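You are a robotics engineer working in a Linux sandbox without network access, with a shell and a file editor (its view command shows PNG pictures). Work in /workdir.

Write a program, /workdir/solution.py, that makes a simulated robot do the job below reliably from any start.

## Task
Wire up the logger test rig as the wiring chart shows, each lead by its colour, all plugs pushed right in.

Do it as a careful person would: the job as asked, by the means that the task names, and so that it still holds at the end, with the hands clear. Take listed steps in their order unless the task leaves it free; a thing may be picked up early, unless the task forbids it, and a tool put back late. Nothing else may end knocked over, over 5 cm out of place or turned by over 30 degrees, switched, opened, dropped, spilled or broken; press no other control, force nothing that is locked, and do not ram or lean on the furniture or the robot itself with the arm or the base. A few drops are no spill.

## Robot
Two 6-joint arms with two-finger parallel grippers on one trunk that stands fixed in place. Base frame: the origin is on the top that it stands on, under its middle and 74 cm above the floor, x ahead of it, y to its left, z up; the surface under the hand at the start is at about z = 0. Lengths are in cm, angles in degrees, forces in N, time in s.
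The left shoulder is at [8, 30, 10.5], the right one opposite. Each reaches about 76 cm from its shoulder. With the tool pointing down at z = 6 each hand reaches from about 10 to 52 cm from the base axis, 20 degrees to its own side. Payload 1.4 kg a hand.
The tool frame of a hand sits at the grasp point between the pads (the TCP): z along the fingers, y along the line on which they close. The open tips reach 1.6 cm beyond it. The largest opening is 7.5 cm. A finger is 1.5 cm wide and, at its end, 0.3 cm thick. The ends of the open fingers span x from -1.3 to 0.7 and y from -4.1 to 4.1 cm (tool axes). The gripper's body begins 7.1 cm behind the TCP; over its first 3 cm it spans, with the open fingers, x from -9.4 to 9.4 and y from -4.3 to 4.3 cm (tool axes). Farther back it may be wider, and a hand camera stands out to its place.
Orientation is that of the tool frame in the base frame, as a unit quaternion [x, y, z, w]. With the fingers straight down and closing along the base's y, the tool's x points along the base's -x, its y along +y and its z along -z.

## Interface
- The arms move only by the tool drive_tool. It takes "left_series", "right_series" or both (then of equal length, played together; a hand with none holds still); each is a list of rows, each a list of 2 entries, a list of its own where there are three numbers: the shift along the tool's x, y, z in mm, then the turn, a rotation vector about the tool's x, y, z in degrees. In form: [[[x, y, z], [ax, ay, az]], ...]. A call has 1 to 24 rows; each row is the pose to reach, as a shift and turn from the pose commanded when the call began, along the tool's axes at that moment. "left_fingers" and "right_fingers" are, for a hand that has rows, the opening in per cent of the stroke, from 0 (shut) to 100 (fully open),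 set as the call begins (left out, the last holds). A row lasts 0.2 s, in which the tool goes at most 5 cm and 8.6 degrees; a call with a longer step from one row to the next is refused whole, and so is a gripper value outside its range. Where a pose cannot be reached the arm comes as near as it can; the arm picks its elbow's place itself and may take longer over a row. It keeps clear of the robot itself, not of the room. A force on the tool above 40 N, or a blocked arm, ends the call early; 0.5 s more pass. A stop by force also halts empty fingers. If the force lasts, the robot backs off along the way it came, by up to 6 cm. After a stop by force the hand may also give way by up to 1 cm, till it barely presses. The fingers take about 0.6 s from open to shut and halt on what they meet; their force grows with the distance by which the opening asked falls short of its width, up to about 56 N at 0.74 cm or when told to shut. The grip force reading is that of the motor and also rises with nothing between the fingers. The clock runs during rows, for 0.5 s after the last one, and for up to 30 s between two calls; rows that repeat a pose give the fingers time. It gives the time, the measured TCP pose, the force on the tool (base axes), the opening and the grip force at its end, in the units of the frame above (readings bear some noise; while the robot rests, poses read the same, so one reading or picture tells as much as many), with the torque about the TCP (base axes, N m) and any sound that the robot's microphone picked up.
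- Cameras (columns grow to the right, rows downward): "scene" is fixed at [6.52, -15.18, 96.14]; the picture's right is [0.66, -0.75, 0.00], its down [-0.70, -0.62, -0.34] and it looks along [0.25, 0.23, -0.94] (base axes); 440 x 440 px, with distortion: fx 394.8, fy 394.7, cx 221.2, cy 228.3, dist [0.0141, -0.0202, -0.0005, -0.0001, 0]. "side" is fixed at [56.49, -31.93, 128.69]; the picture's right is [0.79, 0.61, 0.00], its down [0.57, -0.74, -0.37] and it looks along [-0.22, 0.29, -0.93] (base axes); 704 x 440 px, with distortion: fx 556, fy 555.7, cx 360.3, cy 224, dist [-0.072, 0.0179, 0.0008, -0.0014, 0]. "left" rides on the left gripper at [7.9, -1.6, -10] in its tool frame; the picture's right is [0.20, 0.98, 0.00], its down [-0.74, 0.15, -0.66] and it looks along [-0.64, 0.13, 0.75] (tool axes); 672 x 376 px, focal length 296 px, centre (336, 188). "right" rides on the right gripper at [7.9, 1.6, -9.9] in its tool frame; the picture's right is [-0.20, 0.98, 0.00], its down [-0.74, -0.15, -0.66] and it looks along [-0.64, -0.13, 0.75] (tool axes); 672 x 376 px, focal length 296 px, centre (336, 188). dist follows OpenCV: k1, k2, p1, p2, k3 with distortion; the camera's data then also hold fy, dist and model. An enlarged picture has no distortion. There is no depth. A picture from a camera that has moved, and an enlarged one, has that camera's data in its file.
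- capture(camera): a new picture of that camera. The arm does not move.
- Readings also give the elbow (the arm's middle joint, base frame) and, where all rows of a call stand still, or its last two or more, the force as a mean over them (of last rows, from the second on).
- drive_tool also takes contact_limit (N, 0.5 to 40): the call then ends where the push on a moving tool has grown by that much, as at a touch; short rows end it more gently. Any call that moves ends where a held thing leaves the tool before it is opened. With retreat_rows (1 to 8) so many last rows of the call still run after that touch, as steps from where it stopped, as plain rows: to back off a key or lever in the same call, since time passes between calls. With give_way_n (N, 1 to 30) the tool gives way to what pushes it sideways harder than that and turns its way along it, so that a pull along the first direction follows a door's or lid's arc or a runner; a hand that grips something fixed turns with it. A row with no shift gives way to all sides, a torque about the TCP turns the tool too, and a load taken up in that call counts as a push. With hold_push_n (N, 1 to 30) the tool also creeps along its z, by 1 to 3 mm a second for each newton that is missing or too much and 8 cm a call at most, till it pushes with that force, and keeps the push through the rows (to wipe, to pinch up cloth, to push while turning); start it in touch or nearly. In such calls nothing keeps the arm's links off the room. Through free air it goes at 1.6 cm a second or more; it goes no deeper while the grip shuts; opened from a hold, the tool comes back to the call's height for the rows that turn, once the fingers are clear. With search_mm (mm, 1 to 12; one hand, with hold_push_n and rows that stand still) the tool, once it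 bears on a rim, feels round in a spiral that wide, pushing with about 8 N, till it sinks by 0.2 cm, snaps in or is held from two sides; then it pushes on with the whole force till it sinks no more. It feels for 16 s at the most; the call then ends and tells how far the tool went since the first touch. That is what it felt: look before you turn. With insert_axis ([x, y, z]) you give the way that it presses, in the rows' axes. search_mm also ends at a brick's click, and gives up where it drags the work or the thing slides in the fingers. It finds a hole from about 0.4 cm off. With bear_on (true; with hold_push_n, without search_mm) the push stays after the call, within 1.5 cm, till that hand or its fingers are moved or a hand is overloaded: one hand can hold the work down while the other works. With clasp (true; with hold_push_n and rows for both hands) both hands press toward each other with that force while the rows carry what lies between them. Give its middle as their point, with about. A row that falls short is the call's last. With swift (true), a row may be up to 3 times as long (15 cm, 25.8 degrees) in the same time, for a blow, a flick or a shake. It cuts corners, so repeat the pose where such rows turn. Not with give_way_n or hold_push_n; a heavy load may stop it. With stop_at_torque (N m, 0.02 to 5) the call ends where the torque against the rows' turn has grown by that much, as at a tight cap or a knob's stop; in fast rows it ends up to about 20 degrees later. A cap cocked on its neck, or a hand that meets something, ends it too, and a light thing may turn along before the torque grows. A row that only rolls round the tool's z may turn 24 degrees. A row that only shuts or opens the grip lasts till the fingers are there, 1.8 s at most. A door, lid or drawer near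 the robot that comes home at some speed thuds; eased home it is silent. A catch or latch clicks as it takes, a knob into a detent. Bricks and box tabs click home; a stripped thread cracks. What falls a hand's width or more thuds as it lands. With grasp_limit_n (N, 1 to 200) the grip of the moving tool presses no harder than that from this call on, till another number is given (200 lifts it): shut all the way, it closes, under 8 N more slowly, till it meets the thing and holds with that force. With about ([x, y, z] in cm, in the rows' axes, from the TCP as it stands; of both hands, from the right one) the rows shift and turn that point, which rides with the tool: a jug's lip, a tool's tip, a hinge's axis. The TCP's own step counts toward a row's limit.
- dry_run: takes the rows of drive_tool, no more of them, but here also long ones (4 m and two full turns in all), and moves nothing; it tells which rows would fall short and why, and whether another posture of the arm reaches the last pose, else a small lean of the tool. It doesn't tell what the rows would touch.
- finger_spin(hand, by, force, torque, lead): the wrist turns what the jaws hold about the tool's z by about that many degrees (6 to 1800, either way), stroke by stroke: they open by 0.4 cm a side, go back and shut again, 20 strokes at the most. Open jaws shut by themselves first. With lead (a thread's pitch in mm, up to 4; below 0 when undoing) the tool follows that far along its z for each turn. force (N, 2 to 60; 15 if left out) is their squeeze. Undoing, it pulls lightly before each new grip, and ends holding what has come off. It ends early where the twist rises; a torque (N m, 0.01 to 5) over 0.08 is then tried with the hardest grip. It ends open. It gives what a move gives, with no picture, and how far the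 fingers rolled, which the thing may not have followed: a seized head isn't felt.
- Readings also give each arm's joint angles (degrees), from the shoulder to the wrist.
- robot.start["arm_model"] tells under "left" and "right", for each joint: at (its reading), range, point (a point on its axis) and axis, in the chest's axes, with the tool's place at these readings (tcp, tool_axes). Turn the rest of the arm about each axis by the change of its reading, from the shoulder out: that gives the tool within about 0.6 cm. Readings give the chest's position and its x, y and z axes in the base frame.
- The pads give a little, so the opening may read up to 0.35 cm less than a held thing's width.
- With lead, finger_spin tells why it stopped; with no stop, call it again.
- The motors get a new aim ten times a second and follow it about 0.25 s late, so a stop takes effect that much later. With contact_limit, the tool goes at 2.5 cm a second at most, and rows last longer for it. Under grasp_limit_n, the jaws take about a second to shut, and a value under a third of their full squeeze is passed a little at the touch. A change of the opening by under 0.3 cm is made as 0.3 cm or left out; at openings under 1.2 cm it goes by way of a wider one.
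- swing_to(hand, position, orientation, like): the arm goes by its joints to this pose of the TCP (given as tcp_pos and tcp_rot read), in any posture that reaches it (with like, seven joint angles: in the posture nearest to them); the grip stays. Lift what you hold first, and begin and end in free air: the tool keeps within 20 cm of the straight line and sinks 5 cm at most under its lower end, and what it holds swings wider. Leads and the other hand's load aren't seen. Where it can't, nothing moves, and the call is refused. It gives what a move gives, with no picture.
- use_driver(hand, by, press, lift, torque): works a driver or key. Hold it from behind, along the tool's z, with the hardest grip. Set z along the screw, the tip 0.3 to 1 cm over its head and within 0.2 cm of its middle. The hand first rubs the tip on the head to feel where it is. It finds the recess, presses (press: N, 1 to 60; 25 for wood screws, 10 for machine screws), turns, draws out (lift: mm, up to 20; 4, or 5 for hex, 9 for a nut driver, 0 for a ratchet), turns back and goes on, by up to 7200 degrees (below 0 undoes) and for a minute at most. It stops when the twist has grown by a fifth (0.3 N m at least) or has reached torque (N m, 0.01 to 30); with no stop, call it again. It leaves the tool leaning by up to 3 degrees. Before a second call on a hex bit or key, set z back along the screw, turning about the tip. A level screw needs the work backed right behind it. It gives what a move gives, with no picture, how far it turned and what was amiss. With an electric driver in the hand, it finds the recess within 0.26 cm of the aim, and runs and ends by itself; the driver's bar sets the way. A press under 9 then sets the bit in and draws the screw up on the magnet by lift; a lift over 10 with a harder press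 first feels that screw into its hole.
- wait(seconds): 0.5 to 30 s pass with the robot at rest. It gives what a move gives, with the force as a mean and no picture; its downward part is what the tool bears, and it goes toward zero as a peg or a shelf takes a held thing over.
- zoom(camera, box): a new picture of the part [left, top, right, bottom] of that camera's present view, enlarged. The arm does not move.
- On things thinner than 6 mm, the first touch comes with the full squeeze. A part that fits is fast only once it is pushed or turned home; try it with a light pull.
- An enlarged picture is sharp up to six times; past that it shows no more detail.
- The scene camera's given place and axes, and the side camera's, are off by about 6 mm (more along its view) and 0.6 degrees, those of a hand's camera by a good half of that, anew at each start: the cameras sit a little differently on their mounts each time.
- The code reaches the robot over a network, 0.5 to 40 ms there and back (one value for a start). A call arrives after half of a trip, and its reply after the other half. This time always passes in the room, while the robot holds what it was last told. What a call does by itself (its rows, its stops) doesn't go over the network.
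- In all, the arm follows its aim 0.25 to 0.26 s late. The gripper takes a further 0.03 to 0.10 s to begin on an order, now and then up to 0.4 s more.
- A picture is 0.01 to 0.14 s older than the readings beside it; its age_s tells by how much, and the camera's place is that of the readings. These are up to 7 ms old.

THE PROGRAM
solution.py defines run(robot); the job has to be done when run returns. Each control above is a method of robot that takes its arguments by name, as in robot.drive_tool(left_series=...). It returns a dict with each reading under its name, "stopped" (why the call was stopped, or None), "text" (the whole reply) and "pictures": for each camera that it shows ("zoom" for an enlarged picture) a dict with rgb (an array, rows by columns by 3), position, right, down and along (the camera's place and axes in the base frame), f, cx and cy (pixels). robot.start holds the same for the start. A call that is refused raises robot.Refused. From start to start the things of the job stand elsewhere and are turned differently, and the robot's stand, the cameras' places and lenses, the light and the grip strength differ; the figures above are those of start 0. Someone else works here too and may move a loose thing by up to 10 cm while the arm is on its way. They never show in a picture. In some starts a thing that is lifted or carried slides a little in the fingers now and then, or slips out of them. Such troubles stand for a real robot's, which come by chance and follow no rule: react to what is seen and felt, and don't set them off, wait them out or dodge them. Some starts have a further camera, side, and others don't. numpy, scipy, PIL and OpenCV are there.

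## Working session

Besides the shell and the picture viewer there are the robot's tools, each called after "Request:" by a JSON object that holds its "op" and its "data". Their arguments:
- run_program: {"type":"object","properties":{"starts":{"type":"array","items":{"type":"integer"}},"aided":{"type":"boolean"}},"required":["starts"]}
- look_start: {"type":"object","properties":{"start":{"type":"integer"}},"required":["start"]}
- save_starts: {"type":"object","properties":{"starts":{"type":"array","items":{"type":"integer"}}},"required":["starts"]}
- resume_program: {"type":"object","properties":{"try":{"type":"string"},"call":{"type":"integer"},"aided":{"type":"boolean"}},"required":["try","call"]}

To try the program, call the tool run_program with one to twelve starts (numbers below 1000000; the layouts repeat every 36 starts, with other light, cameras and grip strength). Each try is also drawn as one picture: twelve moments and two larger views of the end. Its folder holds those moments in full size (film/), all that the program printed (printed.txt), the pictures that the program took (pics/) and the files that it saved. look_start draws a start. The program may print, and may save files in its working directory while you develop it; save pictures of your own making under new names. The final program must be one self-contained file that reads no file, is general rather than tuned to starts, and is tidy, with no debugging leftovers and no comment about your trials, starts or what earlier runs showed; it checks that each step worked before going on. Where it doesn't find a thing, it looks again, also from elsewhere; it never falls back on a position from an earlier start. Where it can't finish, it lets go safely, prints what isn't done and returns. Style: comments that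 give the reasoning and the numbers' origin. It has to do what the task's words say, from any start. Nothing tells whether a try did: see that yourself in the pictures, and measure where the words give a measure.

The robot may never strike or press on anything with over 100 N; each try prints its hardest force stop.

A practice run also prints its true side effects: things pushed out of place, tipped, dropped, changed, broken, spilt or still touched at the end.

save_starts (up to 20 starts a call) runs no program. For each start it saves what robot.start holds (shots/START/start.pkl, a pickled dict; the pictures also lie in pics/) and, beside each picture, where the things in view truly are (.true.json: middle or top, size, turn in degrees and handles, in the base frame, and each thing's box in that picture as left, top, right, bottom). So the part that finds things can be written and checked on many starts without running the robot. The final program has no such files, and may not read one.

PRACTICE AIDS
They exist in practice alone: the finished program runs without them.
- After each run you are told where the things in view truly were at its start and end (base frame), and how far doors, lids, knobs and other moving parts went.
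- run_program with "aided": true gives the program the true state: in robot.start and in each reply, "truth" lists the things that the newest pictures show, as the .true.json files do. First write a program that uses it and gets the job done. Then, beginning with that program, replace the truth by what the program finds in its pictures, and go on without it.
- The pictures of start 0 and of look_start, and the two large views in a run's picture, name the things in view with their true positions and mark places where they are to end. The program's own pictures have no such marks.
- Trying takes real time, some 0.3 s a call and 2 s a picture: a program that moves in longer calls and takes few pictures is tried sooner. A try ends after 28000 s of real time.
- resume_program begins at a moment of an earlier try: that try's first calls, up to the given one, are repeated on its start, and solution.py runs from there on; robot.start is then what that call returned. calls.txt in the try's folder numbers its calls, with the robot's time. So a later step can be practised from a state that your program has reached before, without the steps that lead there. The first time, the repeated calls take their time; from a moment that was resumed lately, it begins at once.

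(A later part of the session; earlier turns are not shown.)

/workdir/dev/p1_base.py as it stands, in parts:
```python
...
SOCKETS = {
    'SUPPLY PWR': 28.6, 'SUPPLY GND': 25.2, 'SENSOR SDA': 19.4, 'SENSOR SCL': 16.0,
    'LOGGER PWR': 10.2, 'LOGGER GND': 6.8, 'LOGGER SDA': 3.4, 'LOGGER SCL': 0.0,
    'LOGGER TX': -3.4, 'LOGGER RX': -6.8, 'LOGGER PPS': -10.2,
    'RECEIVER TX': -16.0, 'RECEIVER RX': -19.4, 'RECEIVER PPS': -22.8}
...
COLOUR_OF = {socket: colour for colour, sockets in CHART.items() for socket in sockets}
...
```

```bash
cd /workdir/dev; cat p6_job.py
```

```text
# ---------------------------------------------------------------------------------------------
# The job
# ---------------------------------------------------------------------------------------------

SAFE_Z = 12.5       # with the tool this high, the fingers and a held plug pass over the rig
CARRY_Z = 7.5       # a plug carried this high passes over those in the sockets, and over their leads
NEAREST_X = -3.5    # no nearer to the rig with an upright hand, or its toe meets the chart behind
WIDE_OPEN = 7.5     # clears the hand camera's view


class Job:
    def __init__(self, robot):
        self.robot = robot
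        self.mishaps = (Trouble, robot.Refused)
        self.filled = set()     # sockets with a plug in them
        self.home = set()       # those whose plug was seen to be right in
        self.arms = [Arm(robot, name, self.filled) for name in HANDS]
        self.arm = None         # the one at work; the other waits at the side
        self.held = None        # pose of the held plug in the tool's frame
        self.trail = []         # the tool's poses since it gripped a loose plug
        self.places = {}        # colour: its loose plugs, as last seen
        self.looped = set()     # leads whose plugs changed sides on the way to their sockets
        self.doubted = []       # things that looked like plugs from afar only
        self.tried = []         # (socket, where its plug lay, the grip) for each time a hand went for one

    # -- getting about

    def use(self, arm):
        if self.arm is not arm:
            self.park()
            self.arm = arm
        return arm

    def park(self):
        if self.arm:
            self.travel(self.arm.base @ pose([27, 36 * self.arm.side, 17], tool_axes(0, 10)))
        self.arm = None

    def travel(self, target, opening=None):
        """Takes the empty hand to a pose by way of a safe height."""
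        tool = self.arm.tool
        ends = [shifted(T, [0, 0, SAFE_Z - T[2, 3]]) for T in (tool, target) if T[2, 3] < SAFE_Z]
        self.arm.move(*ends, target, opening=opening)

    def nearer_arms(self, y):
        return sorted(self.arms, key=lambda arm: -arm.side * (y - arm.base[1, 3]))

    def look_at(self, point, width, back=2.5, aside=0, height=SAFE_Z, arms=None):
        """A whole picture and one `width` cm wide of a point, with the hand `back` behind and `aside` of it.

        Gives None if no arm gets there.
        """
        position = [min(point[0] - back, NEAREST_X), point[1] + aside, height]
        # The camera looks past the fingertips at the bench under them; it sees farther ahead by leaning.
        tilt = int(np.clip(1.6 * (point[0] - position[0]), 4, 30))
        for arm in arms or self.nearer_arms(point[1]):
            target = arm.leaning(position, tilt=tilt)
            if target is not None:
                self.use(arm)
                self.travel(target, WIDE_OPEN)
                return arm.look(), arm.zoom(np.array(point), width)
        return None

    # -- looking round

    def find_rig(self, arm, other):
        """Looks along the rig's front from high up, from several places if need be."""
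        arm.errors[Arm.BASE] = other.errors[Arm.BASE]
        arm.move(shifted(arm.tool, [-4, 0, 3]))
        middle = 3 * bool(other.calibration.sightings)
        for x, y, z in ((-16, 7, 20), (-18, 0, 18), (-20, 14, 18), (-13, 3, 21), (-24, 7, 18)):
            target = arm.leaning([x, middle + y * arm.side, z], tilt=25)
            if target is not None:
                arm.swing(target)
                view = arm.look()
                if arm.calibration.sightings:
                    return view
        raise Trouble('the rig was not found')

    def survey(self):
        """Each arm learns its errors from views of the rig, and sees the leads on its half meanwhile."""
        sightings = {colour: [] for colour in CHART}
        for arm, other in (self.arms, self.arms[::-1]):
            views = [self.find_rig(self.use(arm), other)]
            # Near and far, turned and upright: that tells the joints' offsets from the camera's.
            for x, y, z, yaw, tilt in ((-10, 10, 8, -20, 35), (-9, 16, 8, 25, 35), (-14, 8, 16, 0, 4),
                                       (-24, 8, 16, 0, 8), (-24, 28, 16, 0, 8), (-14, 28, 16, 0, 4)):
                target = arm.leaning([x, 3 + y * arm.side, z], yaw * arm.side, tilt)
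                if target is not None:
                    arm.move(target)
                    views.append(arm.look(1.5))
            for view in views:
                view.T = arm.camera_of(view)
            arm.wood = np.median([wood for wood in map(wood_colour, views) if wood is not None], axis=0)
            for view in views[-4:]:
                for score, colour, plug in spot_plugs(view, list(CHART)):
                    sightings[colour].append((score + 0.5 * surroundings(view, plug), plug))
        self.places = {colour: [plug for _, plug in distinct(seen)[:2]] for colour, seen in sightings.items()}
        note('places', {c: [np.round(p[:2, 3]).tolist() for p in v] for c, v in self.places.items()})

    def find(self, colour):
        """A lead's loose plugs: looks where they should be, from several sides, then all over the bench."""
        wanted = len(set(CHART[colour]) - self.filled)
        hints = [middle_of(plug) for plug in self.places[colour]]
        hints += [[-6, SOCKETS[socket], BODY_FLAT] for socket in CHART[colour] if socket in self.filled or not hints]
        last = np.mean(hints, axis=0)
        others = sorted(itertools.product((1, -9, -19), (-26, -10, 6, 22, 38), [BODY_FLAT]),
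                        key=lambda place: np.linalg.norm(place - last))
        sightings = []
        for count, (place, aside) in enumerate([(last, aside) for aside in (0, 9, -9)] + [(at, 0) for at in others]):
            for view in self.look_at(place, 32, 4, aside, 15) or ():
                sightings += [(merit - 0.15 * times_at(plug, self.doubted), plug) for merit, plug in lying_plugs(view, colour)]
            note('find', colour, [(round(float(m), 2), np.round(p[:2, 3], 1).tolist()) for m, p in distinct(sightings)[:4]])
            # The longer the search, the more it pays to take a close look at something half hidden.
            found = [plug for merit, plug in distinct(sightings)[:wanted] if merit > max(1.15 - 0.07 * count, 0.7)]
            # A plug that hides will come out when the other end of its lead is lifted.
            if len(found) == wanted or (found and count >= 2):
                return found
        raise Trouble('no loose plug was seen')

    def study(self, colour, guess):
        """Looks at a loose plug from both sides, from above and from behind. Gives its pose and the leads round it."""
        middle, side, pairs = middle_of(guess), self.arm.side, []
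        for back, aside in ((4, 0), (4, 9), (13, 0), (4, -9), (13, 9), (4, 15)):
            if len(pairs) < 4:
                pairs += filter(None, [self.look_at(middle, 20, back, aside * side, 15, [self.arm])])
        views = [view for _, view in pairs]
        plug, edges = locate(views, colour, guess)
        cable = max((cable_share(view, colour, plug) for view in views), default=0)
        note('study', colour, middle_of(plug), heading(plug), float(plug[2, 0]), edges, cable, view=views, plug=plug)
        if edges < 0.5 or cable < 0.4:
            self.doubted.append(guess)
            raise Trouble('the plug was not where it had been seen')
        return plug, Clutter([whole for whole, _ in pairs], plug, colour, self.filled)

    # -- picking up and putting down

    def plan(self, plug, socket, clutter):
        """How to fetch a plug: the arm, the grip, and the pose from which the hand comes down to it.

        What has failed at this place counts against a grip, and so does shifting a plug again and again.
        """
        failed = [grip for _, place, grip in self.tried if apart(place, plug) < 1.2]
        shifts = sum(grip.kind != 'plugging' for wanted, _, grip in self.tried if wanted == socket)

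        def cost(grip):
            tool = grip.on(plug)
            return (grip.cost + max(clutter.intrusion(shifted(tool, [0, 0, up]), grip.opening) for up in (0, PERCH))
                    + sum(0.8 * (grip.kind == old.kind) + 0.3 * (grip.back == old.back) for old in failed)
                    + 0.4 * shifts * (grip.kind != 'plugging'))

        arms = self.nearer_arms((plug[1, 3] + SOCKETS[socket]) / 2)
        takers = [arm for arm in arms if serves(arm, socket)]
        tips = [[x, 0, FINGER[0, 0]] for x in (FINGER[0, 1], FINGER_REAR)]
        for grip in sorted(GRIPS, key=cost):
            tool = grip.on(plug)
            perch = shifted(tool, [0, 0, PERCH])
            if clearance([tool, perch], grip.opening, self.filled) > 0.2:
                for arm in takers if grip.kind == 'plugging' else arms:
                    way = arm.reaches(tool) and clutter.way_out(arm, perch, 0, tips)
                    if way:
                        note('plan', socket, arm.name, grip.kind, np.array(grip[2:]), 'cost', float(cost(grip)), float(cost(GRIPS[0])))
                        self.tried.append((socket, plug, grip))
                        return arm, grip, way[1]
        raise Trouble('the plug lies where no hand gets at it')

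    def take_hold(self, colour, plug, grip, entry):
        """Closes the fingers on a loose plug.

        They come in shut and open only just above it, so that no lead that runs overhead gets between them.
        """
        arm, tool = self.arm, grip.on(plug)
        self.travel(entry, opening=0)
        arm.move(shifted(tool, [0, 0, PERCH]), step=1.0)
        arm.fingers(grip.opening)
        # On their way the fingers may have brushed its lead and shifted it.
        view = arm.zoom(middle_of(plug), 7)
        seen, edges = fit_plug([view], plug, [0.1, 0.3, 0.05, 20, 1, 4], 0.25)
        note('perch', edges, colour_share(view, colour, plug), difference(seen, plug), view=view, plug=seen)
        if edges > 0.65:
            tool, plug = tool @ pose([0, tool[:3, 1] @ (middle_of(seen) - middle_of(plug)), 0]), seen
        elif colour_share(view, colour, plug) < 0.2:
            raise Trouble('the plug has moved')
        arm.settle(shifted(tool, [0, 0, PERCH]), 0.2)
        arm.settle(tool, 0.2)
        # A cable is held gently, and then reads 0.3. Other widths mean nothing, or something else as well.
        squeeze, least, most = (0.1, 0.15, 0.9) if grip.kind == 'cable' else (0, *HELD_WIDTHS)
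        arm.fingers(squeeze)
        note('closed', arm.opening, difference(arm.tool, tool)[:3], np.array(arm.strain))
        if not least < arm.opening < most:
            raise Trouble('the fingers did not close on the plug alone')
        self.held, self.trail = pinched(inv(arm.tool) @ plug, arm.opening), [tool]

    def haul(self, *ends):
        """Moves the held plug 2.5 cm at a time, and stops if its lead or another has caught.

        The arm gives about 1 cm to 1.5 N, so it lags long before it would pull a plug out.
        """
        for T in route(self.arm.goal, ends, 2.5, 15):
            lag = self.arm.move(T, step=1.3)
            if lag > 0.7:
                note('lag', float(lag), T[:3, 3])
            if lag > 2:
                raise Trouble('a lead has caught')
            self.trail.append(T)

    def let_go(self):
        self.trail = []
        self.arm.fingers(OPENING - 0.3)
        self.arm.move(self.arm.tool @ pose([0, 0, -5]), step=1.0)

    def move_aside(self, plug, grip, socket, clutter):
        """Draws the held plug along under the other leads to a better place, turning it toward the rig."""
        start = shifted(grip.on(plug), [0, 0, 0.5])
        takers = [arm for arm in self.arms if serves(arm, socket)]

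        def way_to(goal):
            return route(start, [shifted(grip.on(goal), [0, 0, 0.5])], 1.5, 12)

        def cost(goal):
            usual = GRIPS[0].on(goal)
            return (clutter.intrusion(usual, OPENING + 1) + max(1.5 - clearance([usual], OPENING, self.filled), 0)
                    + 0.5 * max(clutter.intrusion(T, HELD_WIDTHS[1]) for T in way_to(goal))
                    + 0.07 * apart(goal, plug) + 0.006 * abs(heading(goal)) + 0.02 * abs(goal[1, 3] - SOCKETS[socket])
                    + (0 if any(arm.reaches(usual) for arm in takers) else 3 + 0.2 * abs(goal[1, 3] - SOCKETS[socket])))

        goals = [lying(middle_of(plug) + [*by, 0], kept * heading(plug))
                 for by in itertools.product(np.arange(-9, 10, 1.5), repeat=2) if 2.5 < np.hypot(*by) < 9.1
                 for kept in (0, 0.5, 1)]
        for goal in sorted(goals, key=cost):
            way = way_to(goal)
            pins = np.array([apply(T @ self.held, [PIN_LENGTH, 0, 0]) for T in way])
            if (rig_distance(pins).min() > min(0.8, rig_distance(pins)[0] - 0.1)
                    and clearance(way, HELD_WIDTHS[1], self.filled) > 0 and all(map(self.arm.reaches, way[::-3]))):
                note('aside', middle_of(goal), heading(goal), float(cost(goal)))
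                self.haul(start, way[-1], shifted(way[-1], [0, 0, -0.45]))
                self.let_go()
                return goal
        raise Trouble('there is no better place for the plug')

    def check_grip(self):
        """Measures how the plug sits between the fingers, in which it may slide and tip."""
        arm = self.arm
        if not HELD_WIDTHS[0] < arm.opening < HELD_WIDTHS[1]:
            raise Trouble('the plug has slipped')
        view = arm.zoom(middle_of(arm.tool @ self.held), 6)
        tool = view.T @ inv(arm.camera_on_tool)
        last = tool @ pinched(self.held, arm.opening)
        ahead, up = last[:3, 0], np.cross(tool[:3, 1], last[:3, 0])
        guesses = [pose(middle_of(last) + ahead * slid + up * sunk, rot(tool[:3, 1] * tipped) @ last[:3, :3])
                   @ pose([BODY_LENGTH / 2, 0, 0])
                   for tipped, slid, sunk in itertools.product((0, 10, -10, 22, -22), (0, 0.5, -0.5), (0, 0.25, -0.25))]
        plug, edges = best_fit([view], guesses, [0.3, 0.1, 0.2, 20, 5, 1.5])
        note('grip', edges, difference(plug, tool @ self.held), view=view, plug=plug)
        if edges < 0.55:
            raise Trouble('the plug is not seen clearly in the fingers')
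        self.held = inv(tool) @ plug

    # -- plugging in

    def tip(self, socket):
        """Where the held plug's pin ends, counted from the middle of a socket's mouth."""
        return apply(self.arm.tool @ self.held, [PIN_LENGTH, 0, 0]) - mouth(socket)

    def lead_pin(self, socket, roll, rows):
        """Leads the pin's tip through rows of (depth, left, up, push)."""
        poses = [tool_for(self.held, shifted(in_socket(socket, depth), [0, left, up]), roll) for depth, left, up, _ in rows]
        self.arm.follow(poses, [row[3] for row in rows], mouth(socket))
        return self.tip(socket)

    def carry(self, socket, clutter):
        """Lifts the held plug out from among the leads, and brings it before a socket. Gives the hand's roll."""
        arm = self.arm
        axis = apply(self.held, [[x, 0, 0] for x in (PIN_LENGTH, 0, -BODY_LENGTH / 2)])
        way = clutter.way_out(arm, self.trail[0], arm.opening, axis, (0, 1.5, 3))
        if way is None:
            raise Trouble('there is no way out for the plug')
        self.haul(shifted(way[0], [0, 0, 0.5]), way[1])
        self.check_grip()
        roll = socket_roll(arm, self.held, socket)
        if roll is None:
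            raise Trouble('the plug sits askew in the fingers')
        note('room', clearance([tool_for(self.held, in_socket(socket), roll)], arm.opening), roll)
        target, ends = tool_for(self.held, in_socket(socket, -1.6), roll), []
        for T in (arm.tool, target):        # both ends of the trip along the rig keep 1.5 cm from it
            points = apply(T, hand_points(HELD_WIDTHS[1]))
            front = max(points[points[:, 2] < T[2, 3] + 4, 0].max(), (T @ self.held)[0, 3] + PIN_LENGTH)
            ends.append(shifted(T, [min(-1.5 - front, 0), 0, CARRY_Z - (T @ self.held)[2, 3]]))
        self.haul(*ends, target)
        return roll

    def enter(self, socket, roll):
        """Gets the pin into the hole, which takes it from 0.2 cm off at most.

        Straight at it first, then feeling round in a spiral, then about points round the aim.
        """
        arm = self.arm
        straight = [(-0.3, 0, 0, 0), (-0.1, 0, 0, 1), (0.1, 0, 0, 2)]
        spiral = [(min(0.15 * k - 0.3, 0.15), 0.025 * k * np.cos(k), 0.025 * k * np.sin(k), min(0.5 * k, 1.5))
                  for k in range(22)]
        aims = [(0, 0)] * 3 + [(0, 0.25), (0, -0.25), (0.25, 0), (-0.25, 0)]
        for count, aim in enumerate(aims):
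            arm.look(0.6)
            self.check_grip()
            arm.settle(tool_for(self.held, shifted(in_socket(socket, -0.55), [0, *aim]), roll))
            rows = np.array((spiral if count > 1 else straight) + [(0.3, 0, 0, 3)] * 2) + [0, *aim, 0]
            depth, left, up = self.lead_pin(socket, roll, rows)
            note('tap', socket, np.array([depth, left, up]), np.array(arm.strain))
            # On the rim the tip stays at -0.1; in the hole it runs freely to 0.3, and 7 N take it to 0.8.
            if 0.08 < depth < 0.7:
                depth, *aside = self.lead_pin(socket, roll, [(0.5, left, up, 5), (0.7, left, up, 7), (0.7, left, up, 7)])
                note('in', depth, np.array(aside))
                if depth > 0.5 and np.hypot(aside[0] - left, aside[1] - up) < 0.3:
                    return
            self.lead_pin(socket, roll, [(0, left, up, 0), (-0.4, left, up, -1), (-0.8, 0, 0, -1), (-1.2, 0, 0, 0)])
        raise Trouble(f'the pin did not find {socket}')

    def push_home(self, socket, roll):
        """Pushes harder step by step till the plug snaps in, which takes about 14 N, and eases off."""
        left, up = np.clip(self.tip(socket)[1:], -0.15, 0.15)
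        with contextlib.suppress(Trouble):      # a plug that goes no farther reads as a blocked arm
            for push in (10, 13, 15, 17, 19, 22):
                depth = min(self.tip(socket)[0] + 0.3, SEATED)
                tip = self.lead_pin(socket, roll, [(depth, left, up, push - 1), (depth, left, up, push)])
                note('push', push, tip, self.arm.heard)
                if 'snap' in self.arm.heard:
                    break
            depth = min(self.tip(socket)[0], SEATED)
            self.lead_pin(socket, roll, [(depth, left, up, push * share) for share in (0.7, 0.4, 0.1, 0)])
        self.let_go()

    def inspect(self, socket):
        """Looks down on a socket, and notes whether its plug is in it and right in. Gives the plug's depth."""
        guesses = [in_socket(socket, SEATED - out) for out in (0, 0.35, 0.7, 1.05)]
        fits = [(0, 0)]
        for aside in (0, 7, -7):
            for view in (self.look_at(middle_of(guesses[0]), 9, 2, aside) or ())[1:]:
                plug, edges = best_fit([view], guesses, [0.25, 0.04, 0.04, 20, 1.5, 1.5])
                share = colour_share(view, COLOUR_OF[socket], plug)
                note('inspect', socket, float(plug[0, 3] + PIN_LENGTH), edges, share, view=view, plug=plug)
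                fits.append((edges * (share > 0.4), plug[0, 3] + PIN_LENGTH))
            if max(fits)[0] > 0.7:
                break
        edges, depth = max(fits)
        self.filled.discard(socket)
        self.home.discard(socket)
        if edges > 0.55:
            self.filled.add(socket)
            if depth > SEATED - 0.2:        # short of its snap, a plug stands out by 0.4 or more
                self.home.add(socket)
        return depth

    def push_again(self, socket, depth):
        """Grips a plug that stands out of its socket well back, and pushes it home."""
        self.held = inv(grip_pose(pose(), 38, 2.1))
        for arm in self.nearer_arms(SOCKETS[socket]):
            roll = socket_roll(arm, self.held, socket)
            if roll is not None:
                tool = tool_for(self.held, in_socket(socket, depth), roll)
                self.use(arm)
                self.travel(tool @ pose([0, 0, -3]), OPENING - 0.3)
                arm.move(tool, step=1.0)
                arm.settle(tool)
                arm.fingers(0)
                return self.push_home(socket, roll)
        raise Trouble(f'no arm reaches {socket}')

    # -- the whole

    def moves(self):
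        """The loose plugs, each with a socket for it, as (colour, plug, socket), the best to go on with first."""
        plugs, legs = {}, []
        for colour, sockets in CHART.items():
            loose = self.places[colour][:len(set(sockets) - self.filled)]
            plugs.update({Site(colour, *np.round(plug[:2, 3], 1), round(heading(plug))): plug for plug in loose})
            legs += [Leg(socket, loose[0][1, 3] if loose else SOCKETS[OTHER_END[socket]], colour in self.looped)
                     for socket in sockets if socket in self.filled]
        return [(site.colour, plugs[site], socket) for site, socket in next_move(plugs, legs)]

    def place_plug(self, colour):
        """Takes one of a lead's loose plugs to its socket, or, if it lies badly, to a better place."""
        self.places[colour] = self.find(colour)
        _, guess, socket = next(move for move in self.moves() if move[0] == colour)
        others = [other for other in self.places[colour] if other is not guess]
        arms = self.nearer_arms(guess[1, 3])
        self.use(next((arm for arm in arms if arm.reaches(grip_pose(guess)) and serves(arm, socket)), arms[0]))
        plug, clutter = self.study(colour, guess)
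        arm, grip, entry = self.plan(plug, socket, clutter)
        self.use(arm)
        self.take_hold(colour, plug, grip, entry)
        if grip.kind != 'plugging':
            self.places[colour] = others + [self.move_aside(plug, grip, socket, clutter)]
            return
        roll = self.carry(socket, clutter)
        self.enter(socket, roll)
        first = SOCKETS[OTHER_END[socket]]
        if OTHER_END[socket] in self.filled and (plug[1, 3] - first) * (SOCKETS[socket] - first) < 0:
            self.looped.add(colour)
        self.places[colour], self.trail = others, []
        self.filled.add(socket)
        self.push_home(socket, roll)

    def advance(self, colour):
        """Does the next thing that a lead needs."""
        unchecked = [socket for socket in CHART[colour] if socket in self.filled - self.home]
        if not unchecked:
            self.place_plug(colour)
        for socket in unchecked:
            depth = self.inspect(socket)
            if socket in self.filled - self.home:
                self.push_again(socket, depth)

    def attempt(self, step, subject):
        """Does a step. If it fails, a held plug goes back the way it came, and the hand comes up empty."""
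        try:
            step(subject)
        except self.mishaps as trouble:
            note('TROUBLE', subject, trouble)
            with contextlib.suppress(*self.mishaps):
                if self.trail and self.arm.opening > 0.12:
                    self.arm.move(*self.trail[::-1], step=1.5)
            with contextlib.suppress(*self.mishaps):
                if self.arm and (self.trail or self.arm.tool[2, 3] < SAFE_Z - 1):
                    self.let_go()

    def wire(self):
        """Goes on till each lead is done or has had 10 steps, of which it needs 4 if all goes well."""
        steps = collections.Counter()
        while True:
            # First what has just been pushed in is checked, then leads are sought whose place is unknown.
            urgent = [COLOUR_OF[socket] for socket in SOCKETS if socket in self.filled - self.home]
            urgent += [colour for colour in CHART if not self.places[colour] and not steps[colour]]
            queue = [colour for colour in urgent + [colour for colour, _, _ in self.moves()] + list(CHART)
                     if steps[colour] < 10 and not self.home >= set(CHART[colour])]
            if not queue:
                return
            steps[queue[0]] += 1
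            self.attempt(self.advance, queue[0])

    def run(self):
        self.survey()
        for _ in range(3):
            self.wire()
            # Work on later leads may have pulled at earlier ones, so every socket is checked again.
            for socket in SOCKETS:
                self.attempt(self.inspect, socket)
            note('round', len(self.home))
            if len(self.home) == len(SOCKETS):
                break


def run(robot):
    job = Job(robot)
    try:
        job.run()
    except job.mishaps as trouble:
        print(f'Stopped: {trouble}.')
    with contextlib.suppress(*job.mishaps):
        job.park()
    missing = [f'the {COLOUR_OF[socket]} plug in {socket}' for socket in SOCKETS if socket not in job.home]
    print('Not done: ' + ', '.join(missing) + '.' if missing else 'All 14 plugs are right in.')
```

```bash
cd /workdir/dev; cat rec.py build.sh sm.sh nt.sh L.py lg.py; ls ../runs | tail -30; nproc; free -g
```

```text
# ---- development only: records every call
np.set_printoptions(precision=2,suppress=True,linewidth=170)
_NOTES=[]; _LINES=[]
def note(*a,view=None,plug=None):
    n=len(_REC.log); _LINES.append('%d '%n+' '.join('%.2f'%x if isinstance(x,float) else str(x) for x in a))
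    open('notes.txt','a').write(_LINES[-1]+'\n')
    for v in ([] if view is None else view if isinstance(view,list) else [view]): _NOTES.append((v.n,a[0],v.T,plug))
class _Rec:
    def __init__(s, robot):
        s._r, s.start, s.Refused, s.log, s.views = robot, robot.start, robot.Refused, [], []
    def __getattr__(s, name):
        def call(**kw):
            try:
                r = getattr(s._r, name)(**kw)
            except s.Refused as e:
                s.log.append((name, kw, 'refused: %s' % e)); raise
            q=dict(r); q['pictures']={c:dict(p,rgb=cv2.imencode('.png',np.ascontiguousarray(p['rgb']))[1]) for c,p in r.get('pictures',{}).items()}
            s.log.append((name, kw, q))
            return r
        return call
_run = run
_VS={}; _vinit=View.__init__
def _v(self,picture,arm):
    _vinit(self,picture,arm); self.n=len(_REC.log); _VS[len(_REC.log)]=dict(T=self.T,hand=arm.name,wood=arm.wood,errors=arm.errors,lash=arm.lash,joints=arm.joints,opening=arm.opening,filled=set(arm.filled))
View.__init__=_v
def run(robot):
    import pickle, traceback
    rec = _Rec(robot)
    globals()['_REC'] = rec
    try:
        _run(rec)
    except Exception:
        print(traceback.format_exc()[-900:])
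    finally:
        import resource; note('memory',resource.getrusage(resource.RUSAGE_SELF).ru_maxrss//1000,'cpu',resource.getrusage(resource.RUSAGE_SELF).ru_utime)
        pickle.dump(dict(start=robot.start, log=rec.log, notes=_NOTES, views=_VS), open('log.pkl', 'wb'))
        open('notes.txt','w').write('\n'.join(_LINES)+'\n')
#!/bin/bash
cd /workdir/dev; cat "$@" > ../solution.py
#!/bin/bash
# sm.sh RUN: short summary of each start
for d in ../runs/$1_start*; do echo "== $(basename $d) $(tail -1 $d/printed.txt | cut -c1-150)"; 
awk '/ plan /{ if ($(NF-1)>1.0) print; next } / TROUBLE | round | aside | memory /{print; next} / lag /{ if ($3>1.5) print; next } / tap /{ t++; if (t>1) extra++; next } / closed /{t=0} END {print "extra taps", extra+0}' $d/notes.txt | sed -e 's/  */ /g; s/\[ /[/g; s/ \]/]/g' | cut -c1-110 | head -${2:-25}; done
#!/bin/bash
# nt.sh RUN [grep pattern]
grep -E "${2:-TROUBLE|order|round|plan|aside|lag|study}" ../runs/$1/notes.txt | sed -e 's/  */ /g; s/\[ /[/g; s/ \]/]/g' | cut -c1-${3:-120}
# dev: loads a run; R.view(n) gives the View of call n
import pickle,sys,time,types,glob
exec(''.join(open(f).read() for f in('p1_base.py','p2_arm.py','p3_rig.py','p4_see.py','p5_grip.py')))
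np.set_printoptions(precision=2,suppress=True,linewidth=170)
from mont import mont
class Run:
    def __init__(s,name):
        s.dir=sorted(glob.glob(f'../runs/{name}'))[-1]; s.D=pickle.load(open(s.dir+'/log.pkl','rb')); s.rb=types.SimpleNamespace(start=s.D['start']); s.notes=s.D['notes']; s.calls=sorted(k for k in s.D['views'] if k)
    def view(s,n):
        d=s.D['views'][n]; a=Arm(s.rb,d['hand'],d.get('filled',set())); a.errors,a.lash,a.joints,a.opening,a.wood=d['errors'],d['lash'],d['joints'],d['opening'],d['wood']
        p=list(s.D['log'][n-1][2]['pictures'].values())[0]; return View(dict(p,rgb=cv2.imdecode(p['rgb'],1)),a)
    def picture(s,n,dots=True):
        v=s.view(n); im=v.rgb[...,::-1].copy()
        for m,tag,T,p in s.notes:
            if m==n and p is not None and dots:
                for u in v.project(apply(p,plug_edges(apply(inv(p),T[:3,3]))[0]),T): cv2.circle(im,(int(u[0]*16),int(u[1]*16)),22,(255,0,255),-1,cv2.LINE_AA,4)
        return im
BGR=dict(red=(0,0,255),black=(0,0,0),blue=(255,0,0),yellow=(0,255,255),green=(0,200,0),orange=(0,128,255),white=(255,255,255),wood=(110,130,140))
def paint(v):
    im=sum(v.shares[c][...,None]*np.array(b) for c,b in BGR.items()); im[v.blind]=im[v.blind]*.5+(100,0,100); return np.clip(im,0,255).astype(np.uint8)
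if __name__=='__main__':
    R=Run(sys.argv[1]); a=sys.argv[4]
    if ':' in a: lo,hi=map(int,a.split(':')); N=[n for n in R.calls if lo<=n<=hi]
    elif a[0].isalpha(): N=[n for n,t,_,_ in R.notes if t==a]
    else: N=[min(R.calls,key=lambda c:abs(c-int(x))) for x in a.split(',')]
    if len(sys.argv)>5: N=N[slice(*[int(x) if x else None for x in sys.argv[5].split(':')])]
    mont([R.picture(n) for n in N],int(sys.argv[2]),'v/a.png',float(sys.argv[3]),N)
import pickle,sys,re
D=pickle.load(open(f'../runs/{sys.argv[1]}/log.pkl','rb')); lo,hi=(int(v) for v in sys.argv[2:4])
for i,(n,kw,r) in enumerate(D['log'],1):
    if not lo<=i<=hi: continue
    if not isinstance(r,dict): print(i,n,r); continue
    h='right' if 'right_series' in kw or kw.get('hand')=='right' or kw.get('camera')=='right' else 'left'
    rest=[l for l in r['text'].split('\n') if not re.match(r'(left|right)_|chest|time_s|(left|right) joints allow',l)]
    if n in('zoom','capture'): print(i,n,kw); continue
    print(i,n,h,len(kw.get(h+'_series',[])),{k:v for k,v in kw.items() if 'series' not in k and n!='swing_to'},r.get('time_s'),r.get(h+'_tcp_pos'),'w',r.get(h+'_width'),'F',r.get(h+'_mean force',r.get(h+'_force')),r.get(h+'_joint angles') if len(sys.argv)>4 else '',r['stopped'] or '',rest or '')
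011_start13
011_start17
011_start20
011_start26
011_start29
011_start33
011_start34
011_start4
011_start7
012_start0
013_start0
013_start4
014_start0
015_start0
015_start17
016_start0
016_start17
017_start0
017_start17
017_start26
017_start5
018_start0
019_start1
019_start2
019_start26
019_start3
019_start4
019_start6
020_start0
020_start6
2
               total        used        free      shared  buff/cache   available
Mem:               3           0           3           0           0           3
Swap:              0           0           0
```

```bash
cd /workdir/dev; cat x9.py; cat ../runs/020_start6/notes.txt | tail -60 | cut -c1-150; grep -E " push | inspect " ../runs/019_start2/notes.txt | head -70 | cut -c1-100
```

```text
class Done(Exception): pass
def _ph(self, socket, roll):
    arm = self.arm
    left, up = np.clip(self.tip(socket)[1:], -0.15, 0.15)
    def go(name, calls):
        for pushes in calls:
            try:
                depth = min(self.tip(socket)[0] + 0.3, SEATED)
                tip = self.lead_pin(socket, roll, [(depth, left, up, p) for p in pushes])
                note('push', name, pushes, tip, arm.heard, arm.reply[arm.name + '_force'], float(np.linalg.norm(difference(arm.aim, arm.read)[:3])))
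            except Trouble as t:
                note('push', name, pushes, self.tip(socket), arm.heard, str(t)[:45]); break
        self.lead_pin(socket, roll, [(SEATED, left, up, 3), (SEATED, left, up, 0)])
    go('single', [[p] for p in (9, 11, 13, 15, 17, 19, 21)])
    go('single2', [[p] for p in (4, 8, 12, 16, 19, 22)])
    go('double', [[p - 1, p] for p in (5, 10, 13, 15, 17, 19)])
    go('ramp', [[3, 6, 9, 11, 13, 15, 17, 19, 21]])
    go('jab', [[4, 8], [12, 16, 12, 8], [12, 16, 19, 14, 9], [13, 17, 21, 16, 11]])
    go('still', [[4, 8], [12], [12, 12, 12, 12], [14], [14, 14, 14, 14], [16], [16, 16, 16, 16]])
    self.let_go(); self.inspect(socket)
    raise Done
Job.push_home = _ph
31 places {'red': [[-6.0, 20.0], [-8.0, 16.0]], 'black': [[-6.0, -0.0], [-6.0, 3.0]], 'blue': [[-6.0, 29.0], [-6.0, 33.0]], 'yellow': [[-7.0, 12.0], [
34 find white [(1.49, [-8.4, -15.2]), (1.46, [-7.5, -19.1]), (1.13, [-2.1, -53.2]), (1.03, [-2.0, -47.7])]
46 study white [ -9.66 -15.43   0.66] 11.79 0.02 0.75 1.00
46 way 0.00 [0. 0. 0.] [-0.59 -0.12  1.  ]
46 plan LOGGER PPS right plugging [35.   1.8  0.   0.   2.6] cost 0.00 0.00
50 perch 0.92 0.99 [-0.06 -0.05 -0.06  0.28  0.76 -0.14]
53 closed 1.22 [ 0.15  0.03 -0.16] 0
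53 way 0.00 [0. 0. 0.] [-0.59 -0.12  1.  ]
59 grip 0.89 [-0.06 -0.11  0.05  0.22  0.24 -0.07]
59 room 0.16 0
69 grip 0.89 [ 0.02  0.   -0.    0.11 -0.02  0.18]
71 tap LOGGER PPS [ 0.22 -0.02  0.09] 0
72 in 0.75 [-0.04  0.14]
73 push single [9] [ 0.88 -0.06  0.17]  [-12.4, -1.7, -0.9] 6.49
74 push single [11] [ 1.01 -0.07  0.2 ]  [-15.2, -3.0, 0.2] 8.15
75 push single [13] [ 1.47 -0.07  0.25] snap [-14.1, -0.5, 0.9] 9.26
76 push single [15] [ 1.5  -0.09  0.26]  [-15.8, -3.3, -1.1] 10.18
77 push single [17] [ 1.01 -0.07  0.08]  stopped in row 1 (right hand): the arm was bl
79 push single2 [4] [ 1.17 -0.15  0.11]  [-6.4, 1.5, 1.6] 2.84
80 push single2 [8] [ 1.39 -0.06  0.17]  [-11.4, 0.5, 0.8] 5.88
81 push single2 [12] [ 1.47 -0.11  0.28]  [-13.9, -0.1, -1.4] 8.66
82 push single2 [16] [ 1.57 -0.14  0.28]  [-19.8, -2.4, 1.3] 10.98
83 push single2 [19] [ 1.03 -0.01  0.07]  stopped in row 1 (right hand): the arm was bl
85 push double [4, 5] [ 1.22 -0.09  0.14]  [-7.6, -0.8, 1.0] 3.64
86 push double [9, 10] [ 1.4  -0.1   0.21]  [-11.1, -0.3, 2.4] 6.95
87 push double [12, 13] [ 1.49 -0.09  0.27]  [-13.3, 0.1, 0.2] 8.93
88 push double [14, 15] [ 1.53 -0.1   0.29]  [-15.9, -1.0, 0.5] 10.25
89 push double [16, 17] [ 1.6  -0.17  0.33]  [-18.1, -3.5, -2.4] 11.53
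90 push double [18, 19] [ 1.07 -0.1   0.08]  stopped in row 2 (right hand): the arm was bl
92 push ramp [3, 6, 9, 11, 13, 15, 17, 19, 21] [1.06 0.02 0.08]  stopped in row 9 (right hand): the arm was bl
94 push jab [4, 8] [ 1.43 -0.16  0.18]  [-11.8, -2.1, -0.6] 5.85
95 push jab [12, 16, 12, 8] [ 1.39 -0.18  0.19]  [-8.3, 0.0, 0.3] 5.43
96 push jab [12, 16, 19, 14, 9] [ 1.41 -0.16  0.21]  [-8.4, -0.1, -1.2] 6.31
97 push jab [13, 17, 21, 16, 11] [ 1.47 -0.16  0.21]  [-11.7, -0.1, 2.1] 7.62
99 push still [4, 8] [ 1.43 -0.18  0.18]  [-10.5, -1.2, 0.1] 5.63
100 push still [12] [ 1.52 -0.17  0.28]  [-12.0, 1.4, 0.1] 8.59
101 push still [12, 12, 12, 12] [ 1.5  -0.18  0.22]  [-14.3, -0.3, -0.4] 8.33
102 push still [14] [ 1.55 -0.18  0.31]  [-13.9, 0.3, -1.1] 9.94
103 push still [14, 14, 14, 14] [ 1.54 -0.19  0.26]  [-14.6, -0.4, 0.8] 9.68
104 push still [16] [ 1.57 -0.16  0.32]  [-18.0, -0.8, -2.9] 11.27
105 push still [16, 16, 16, 16] [ 1.57 -0.18  0.31]  [-15.8, -1.0, -0.5] 10.99
111 inspect LOGGER PPS 1.32 0.88 0.99
111 memory 237 cpu 14.22
79 push 10 [ 1.07 -0.09  0.15] 
80 push 13 [ 1.17 -0.13  0.18] 
81 push 15 [ 1.63 -0.13  0.23] snap
87 inspect LOGGER TX 1.27 0.91 1.00
129 push 10 [ 1.06 -0.03  0.21] 
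135 inspect RECEIVER RX 1.26 0.89 1.00
186 push 10 [1.   0.05 0.23] 
187 push 13 [1.51 0.07 0.26] snap
193 inspect RECEIVER PPS 1.30 0.92 0.99
236 push 10 [ 1.06 -0.09  0.17] 
237 push 13 [ 1.53 -0.1   0.23] snap
243 inspect LOGGER PPS 1.27 0.88 0.99
294 push 10 [ 1.04 -0.03  0.2 ] 
295 push 13 [ 1.53 -0.03  0.26] snap
301 inspect RECEIVER TX 1.29 0.91 1.00
357 push 10 [ 0.92 -0.03  0.19] 
358 push 13 [ 1.45 -0.09  0.25] snap
364 inspect LOGGER RX 1.28 0.90 1.00
406 push 10 [1.08 0.14 0.18] 
407 push 13 [1.61 0.15 0.27] snap
413 inspect SUPPLY PWR 1.30 0.88 1.00
463 push 10 [1.14 0.2  0.21] 
464 push 13 [1.62 0.21 0.28] snap
470 inspect SUPPLY GND 1.33 0.79 0.98
511 push 10 [1.14 0.31 0.18] 
512 push 13 [1.69 0.34 0.2 ] snap
519 inspect LOGGER GND 1.43 0.71 0.97
569 push 10 [ 0.99 -0.14  0.14] 
570 push 13 [ 1.5  -0.16  0.21] snap
576 inspect LOGGER SCL 1.28 0.89 1.00
617 push 10 [1.13 0.24 0.2 ] 
618 push 13 [1.25 0.29 0.25] 
619 push 15 [1.7  0.32 0.26] snap
625 inspect SENSOR SCL 1.29 0.81 1.00
678 push 10 [1.07 0.27 0.18] 
679 push 13 [1.21 0.36 0.24] 
680 push 15 [1.66 0.41 0.36] snap
686 inspect LOGGER PWR 1.26 0.91 1.00
730 push 10 [1.14 0.24 0.2 ] 
731 push 13 [1.62 0.28 0.27] snap
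737 inspect SENSOR SDA 1.28 0.81 1.00
784 push 10 [1.12 0.3  0.24] 
785 push 13 [1.25 0.38 0.26] 
786 push 15 [1.68 0.43 0.28] snap
793 inspect LOGGER SDA 1.29 0.92 1.00
797 inspect SUPPLY PWR 1.31 0.89 1.00
800 inspect SUPPLY GND 1.31 0.83 0.98
803 inspect SENSOR SDA 1.27 0.84 1.00
806 inspect SENSOR SCL 1.27 0.82 1.00
809 inspect LOGGER PWR 1.30 0.91 1.00
813 inspect LOGGER GND 1.44 0.70 0.96
816 inspect LOGGER GND 1.34 0.87 0.97
819 inspect LOGGER SDA 1.32 0.92 1.00
822 inspect LOGGER SCL 1.30 0.89 1.00
825 inspect LOGGER TX 1.30 0.91 1.00
828 inspect LOGGER RX 1.30 0.88 1.00
831 inspect LOGGER PPS 1.29 0.87 0.98
834 inspect RECEIVER TX 1.31 0.90 1.00
837 inspect RECEIVER RX 1.24 0.91 1.00
840 inspect RECEIVER PPS 1.29 0.93 0.99
```

```bash
cd /workdir/dev; cat > t_part.py <<'E'
# partner before / after the first plug
import re,glob,sys,numpy as np
exec(open('p1_base.py').read().split('class Trouble')[0])
for d in sorted(sum([glob.glob(f'../runs/{r}_start*') for r in sys.argv[1:]],[])):
    last={};st={};first={};filled=set()
    for l in open(d+'/notes.txt'):
        w=l.split()
        if w[1]=='find': last[w[2]]=[p for m,p in eval(l.split(None,3)[3])]
        if w[1]=='study':
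            v=[float(x) for x in re.findall(r'-?\d+\.?\d*',l.split(None,3)[3])]; c=w[2]; st[c]=v
            if c in first and first[c]:
                s,a,b=first[c]; first[c]=None
                side=np.sign(b[1]-a[1])
                print(d[8:],'%-6s'%c,'%-12s'%s,'plug x %5.1f dy %5.1f yaw %4.0f | partner x %5.1f gap %4.1f spread %5.1f -> x %5.1f spread %5.1f yaw %4.0f z %.1f'%(a[0],side*(SOCKETS[s]-a[1]),side*a[3],b[0]-1.27,abs(b[1]-a[1]),side*(b[1]-SOCKETS[s]),v[0],side*(v[1]-SOCKETS[s]),side*v[3],v[2]))
        if w[1]=='tap':
            s=w[2]+' '+w[3]; c=COLOUR_OF[s]
            if c not in first and len(last[c])>1:
                a=st[c]; b=max(last[c][:2],key=lambda p:np.hypot(p[0]-a[0]-1.27,p[1]-a[1])); first[c]=(s,a,b)
E
python3 t_part.py 017 019
```

```text
017_start0 white  RECEIVER PPS plug x  -8.1 dy  -7.7 yaw  -19 | partner x  -6.7 gap  3.3 spread  11.0 -> x  -6.3 spread  11.8 yaw  -18 z 0.6
017_start0 orange RECEIVER TX  plug x  -8.0 dy -10.2 yaw   62 | partner x  -9.1 gap  2.9 spread  13.1 -> x  -8.7 spread  12.2 yaw   46 z 0.6
017_start0 green  RECEIVER RX  plug x  -7.2 dy  -2.8 yaw   14 | partner x  -8.2 gap  4.2 spread   7.0 -> x  -7.1 spread   7.5 yaw   39 z 0.6
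017_start0 yellow LOGGER SCL   plug x  -8.9 dy -10.8 yaw   -0 | partner x  -8.0 gap  3.6 spread  14.4 -> x  -7.8 spread  13.7 yaw   41 z 0.6
017_start0 blue   SENSOR SDA   plug x  -5.9 dy  -9.0 yaw    2 | partner x  -6.0 gap  4.0 spread  13.0 -> x  -5.8 spread  12.7 yaw   31 z 0.7
017_start0 red    LOGGER PWR   plug x  -9.2 dy  -8.3 yaw   -3 | partner x  -9.0 gap  3.9 spread  12.2 -> x  -8.6 spread  12.0 yaw   43 z 0.6
017_start0 black  LOGGER GND   plug x  -5.5 dy  -0.8 yaw    7 | partner x  -5.7 gap  4.2 spread   4.9 -> x  -5.0 spread   5.3 yaw   16 z 0.7
017_start17 green  LOGGER TX    plug x  -8.7 dy -17.2 yaw  -23 | partner x  -7.3 gap  3.1 spread  20.3 -> x  -6.8 spread  19.6 yaw   54 z 0.6
017_start17 white  RECEIVER PPS plug x  -6.0 dy  -9.8 yaw   15 | partner x  -7.0 gap  4.2 spread  14.0 -> x  -6.9 spread  13.7 yaw   20 z 0.6
017_start17 orange LOGGER RX    plug x  -6.8 dy  -2.9 yaw   -5 | partner x  -6.3 gap  3.8 spread   6.7 -> x  -4.5 spread   7.6 yaw    4 z 0.7
017_start17 black  SUPPLY GND   plug x -10.3 dy  17.0 yaw   62 | partner x -11.1 gap  1.2 spread -15.8 -> x  -4.2 spread -19.9 yaw   75 z 0.8
017_start17 yellow LOGGER SCL   plug x  -6.0 dy -13.3 yaw   -1 | partner x  -5.9 gap  3.9 spread  17.2 -> x  -5.7 spread  16.8 yaw   35 z 0.6
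017_start17 blue   SENSOR SDA   plug x   5.5 dy -15.1 yaw   -2 | partner x   5.7 gap  3.9 spread  19.0 -> x   2.1 spread  17.4 yaw   28 z 0.6
017_start17 red    SUPPLY PWR   plug x -11.2 dy  -3.8 yaw  -17 | partner x -11.0 gap  3.1 spread   6.9 -> x  -9.1 spread   8.3 yaw   44 z 0.6Traceback (most recent call last):
  File "/workdir/dev/t_part.py", line 6, in <module>
    for l in open(d+'/notes.txt'):
             ~~~~^^^^^^^^^^^^^^^^
FileNotFoundError: [Errno 2] No such file or directory: '../runs/017_start26/notes.txt'
```

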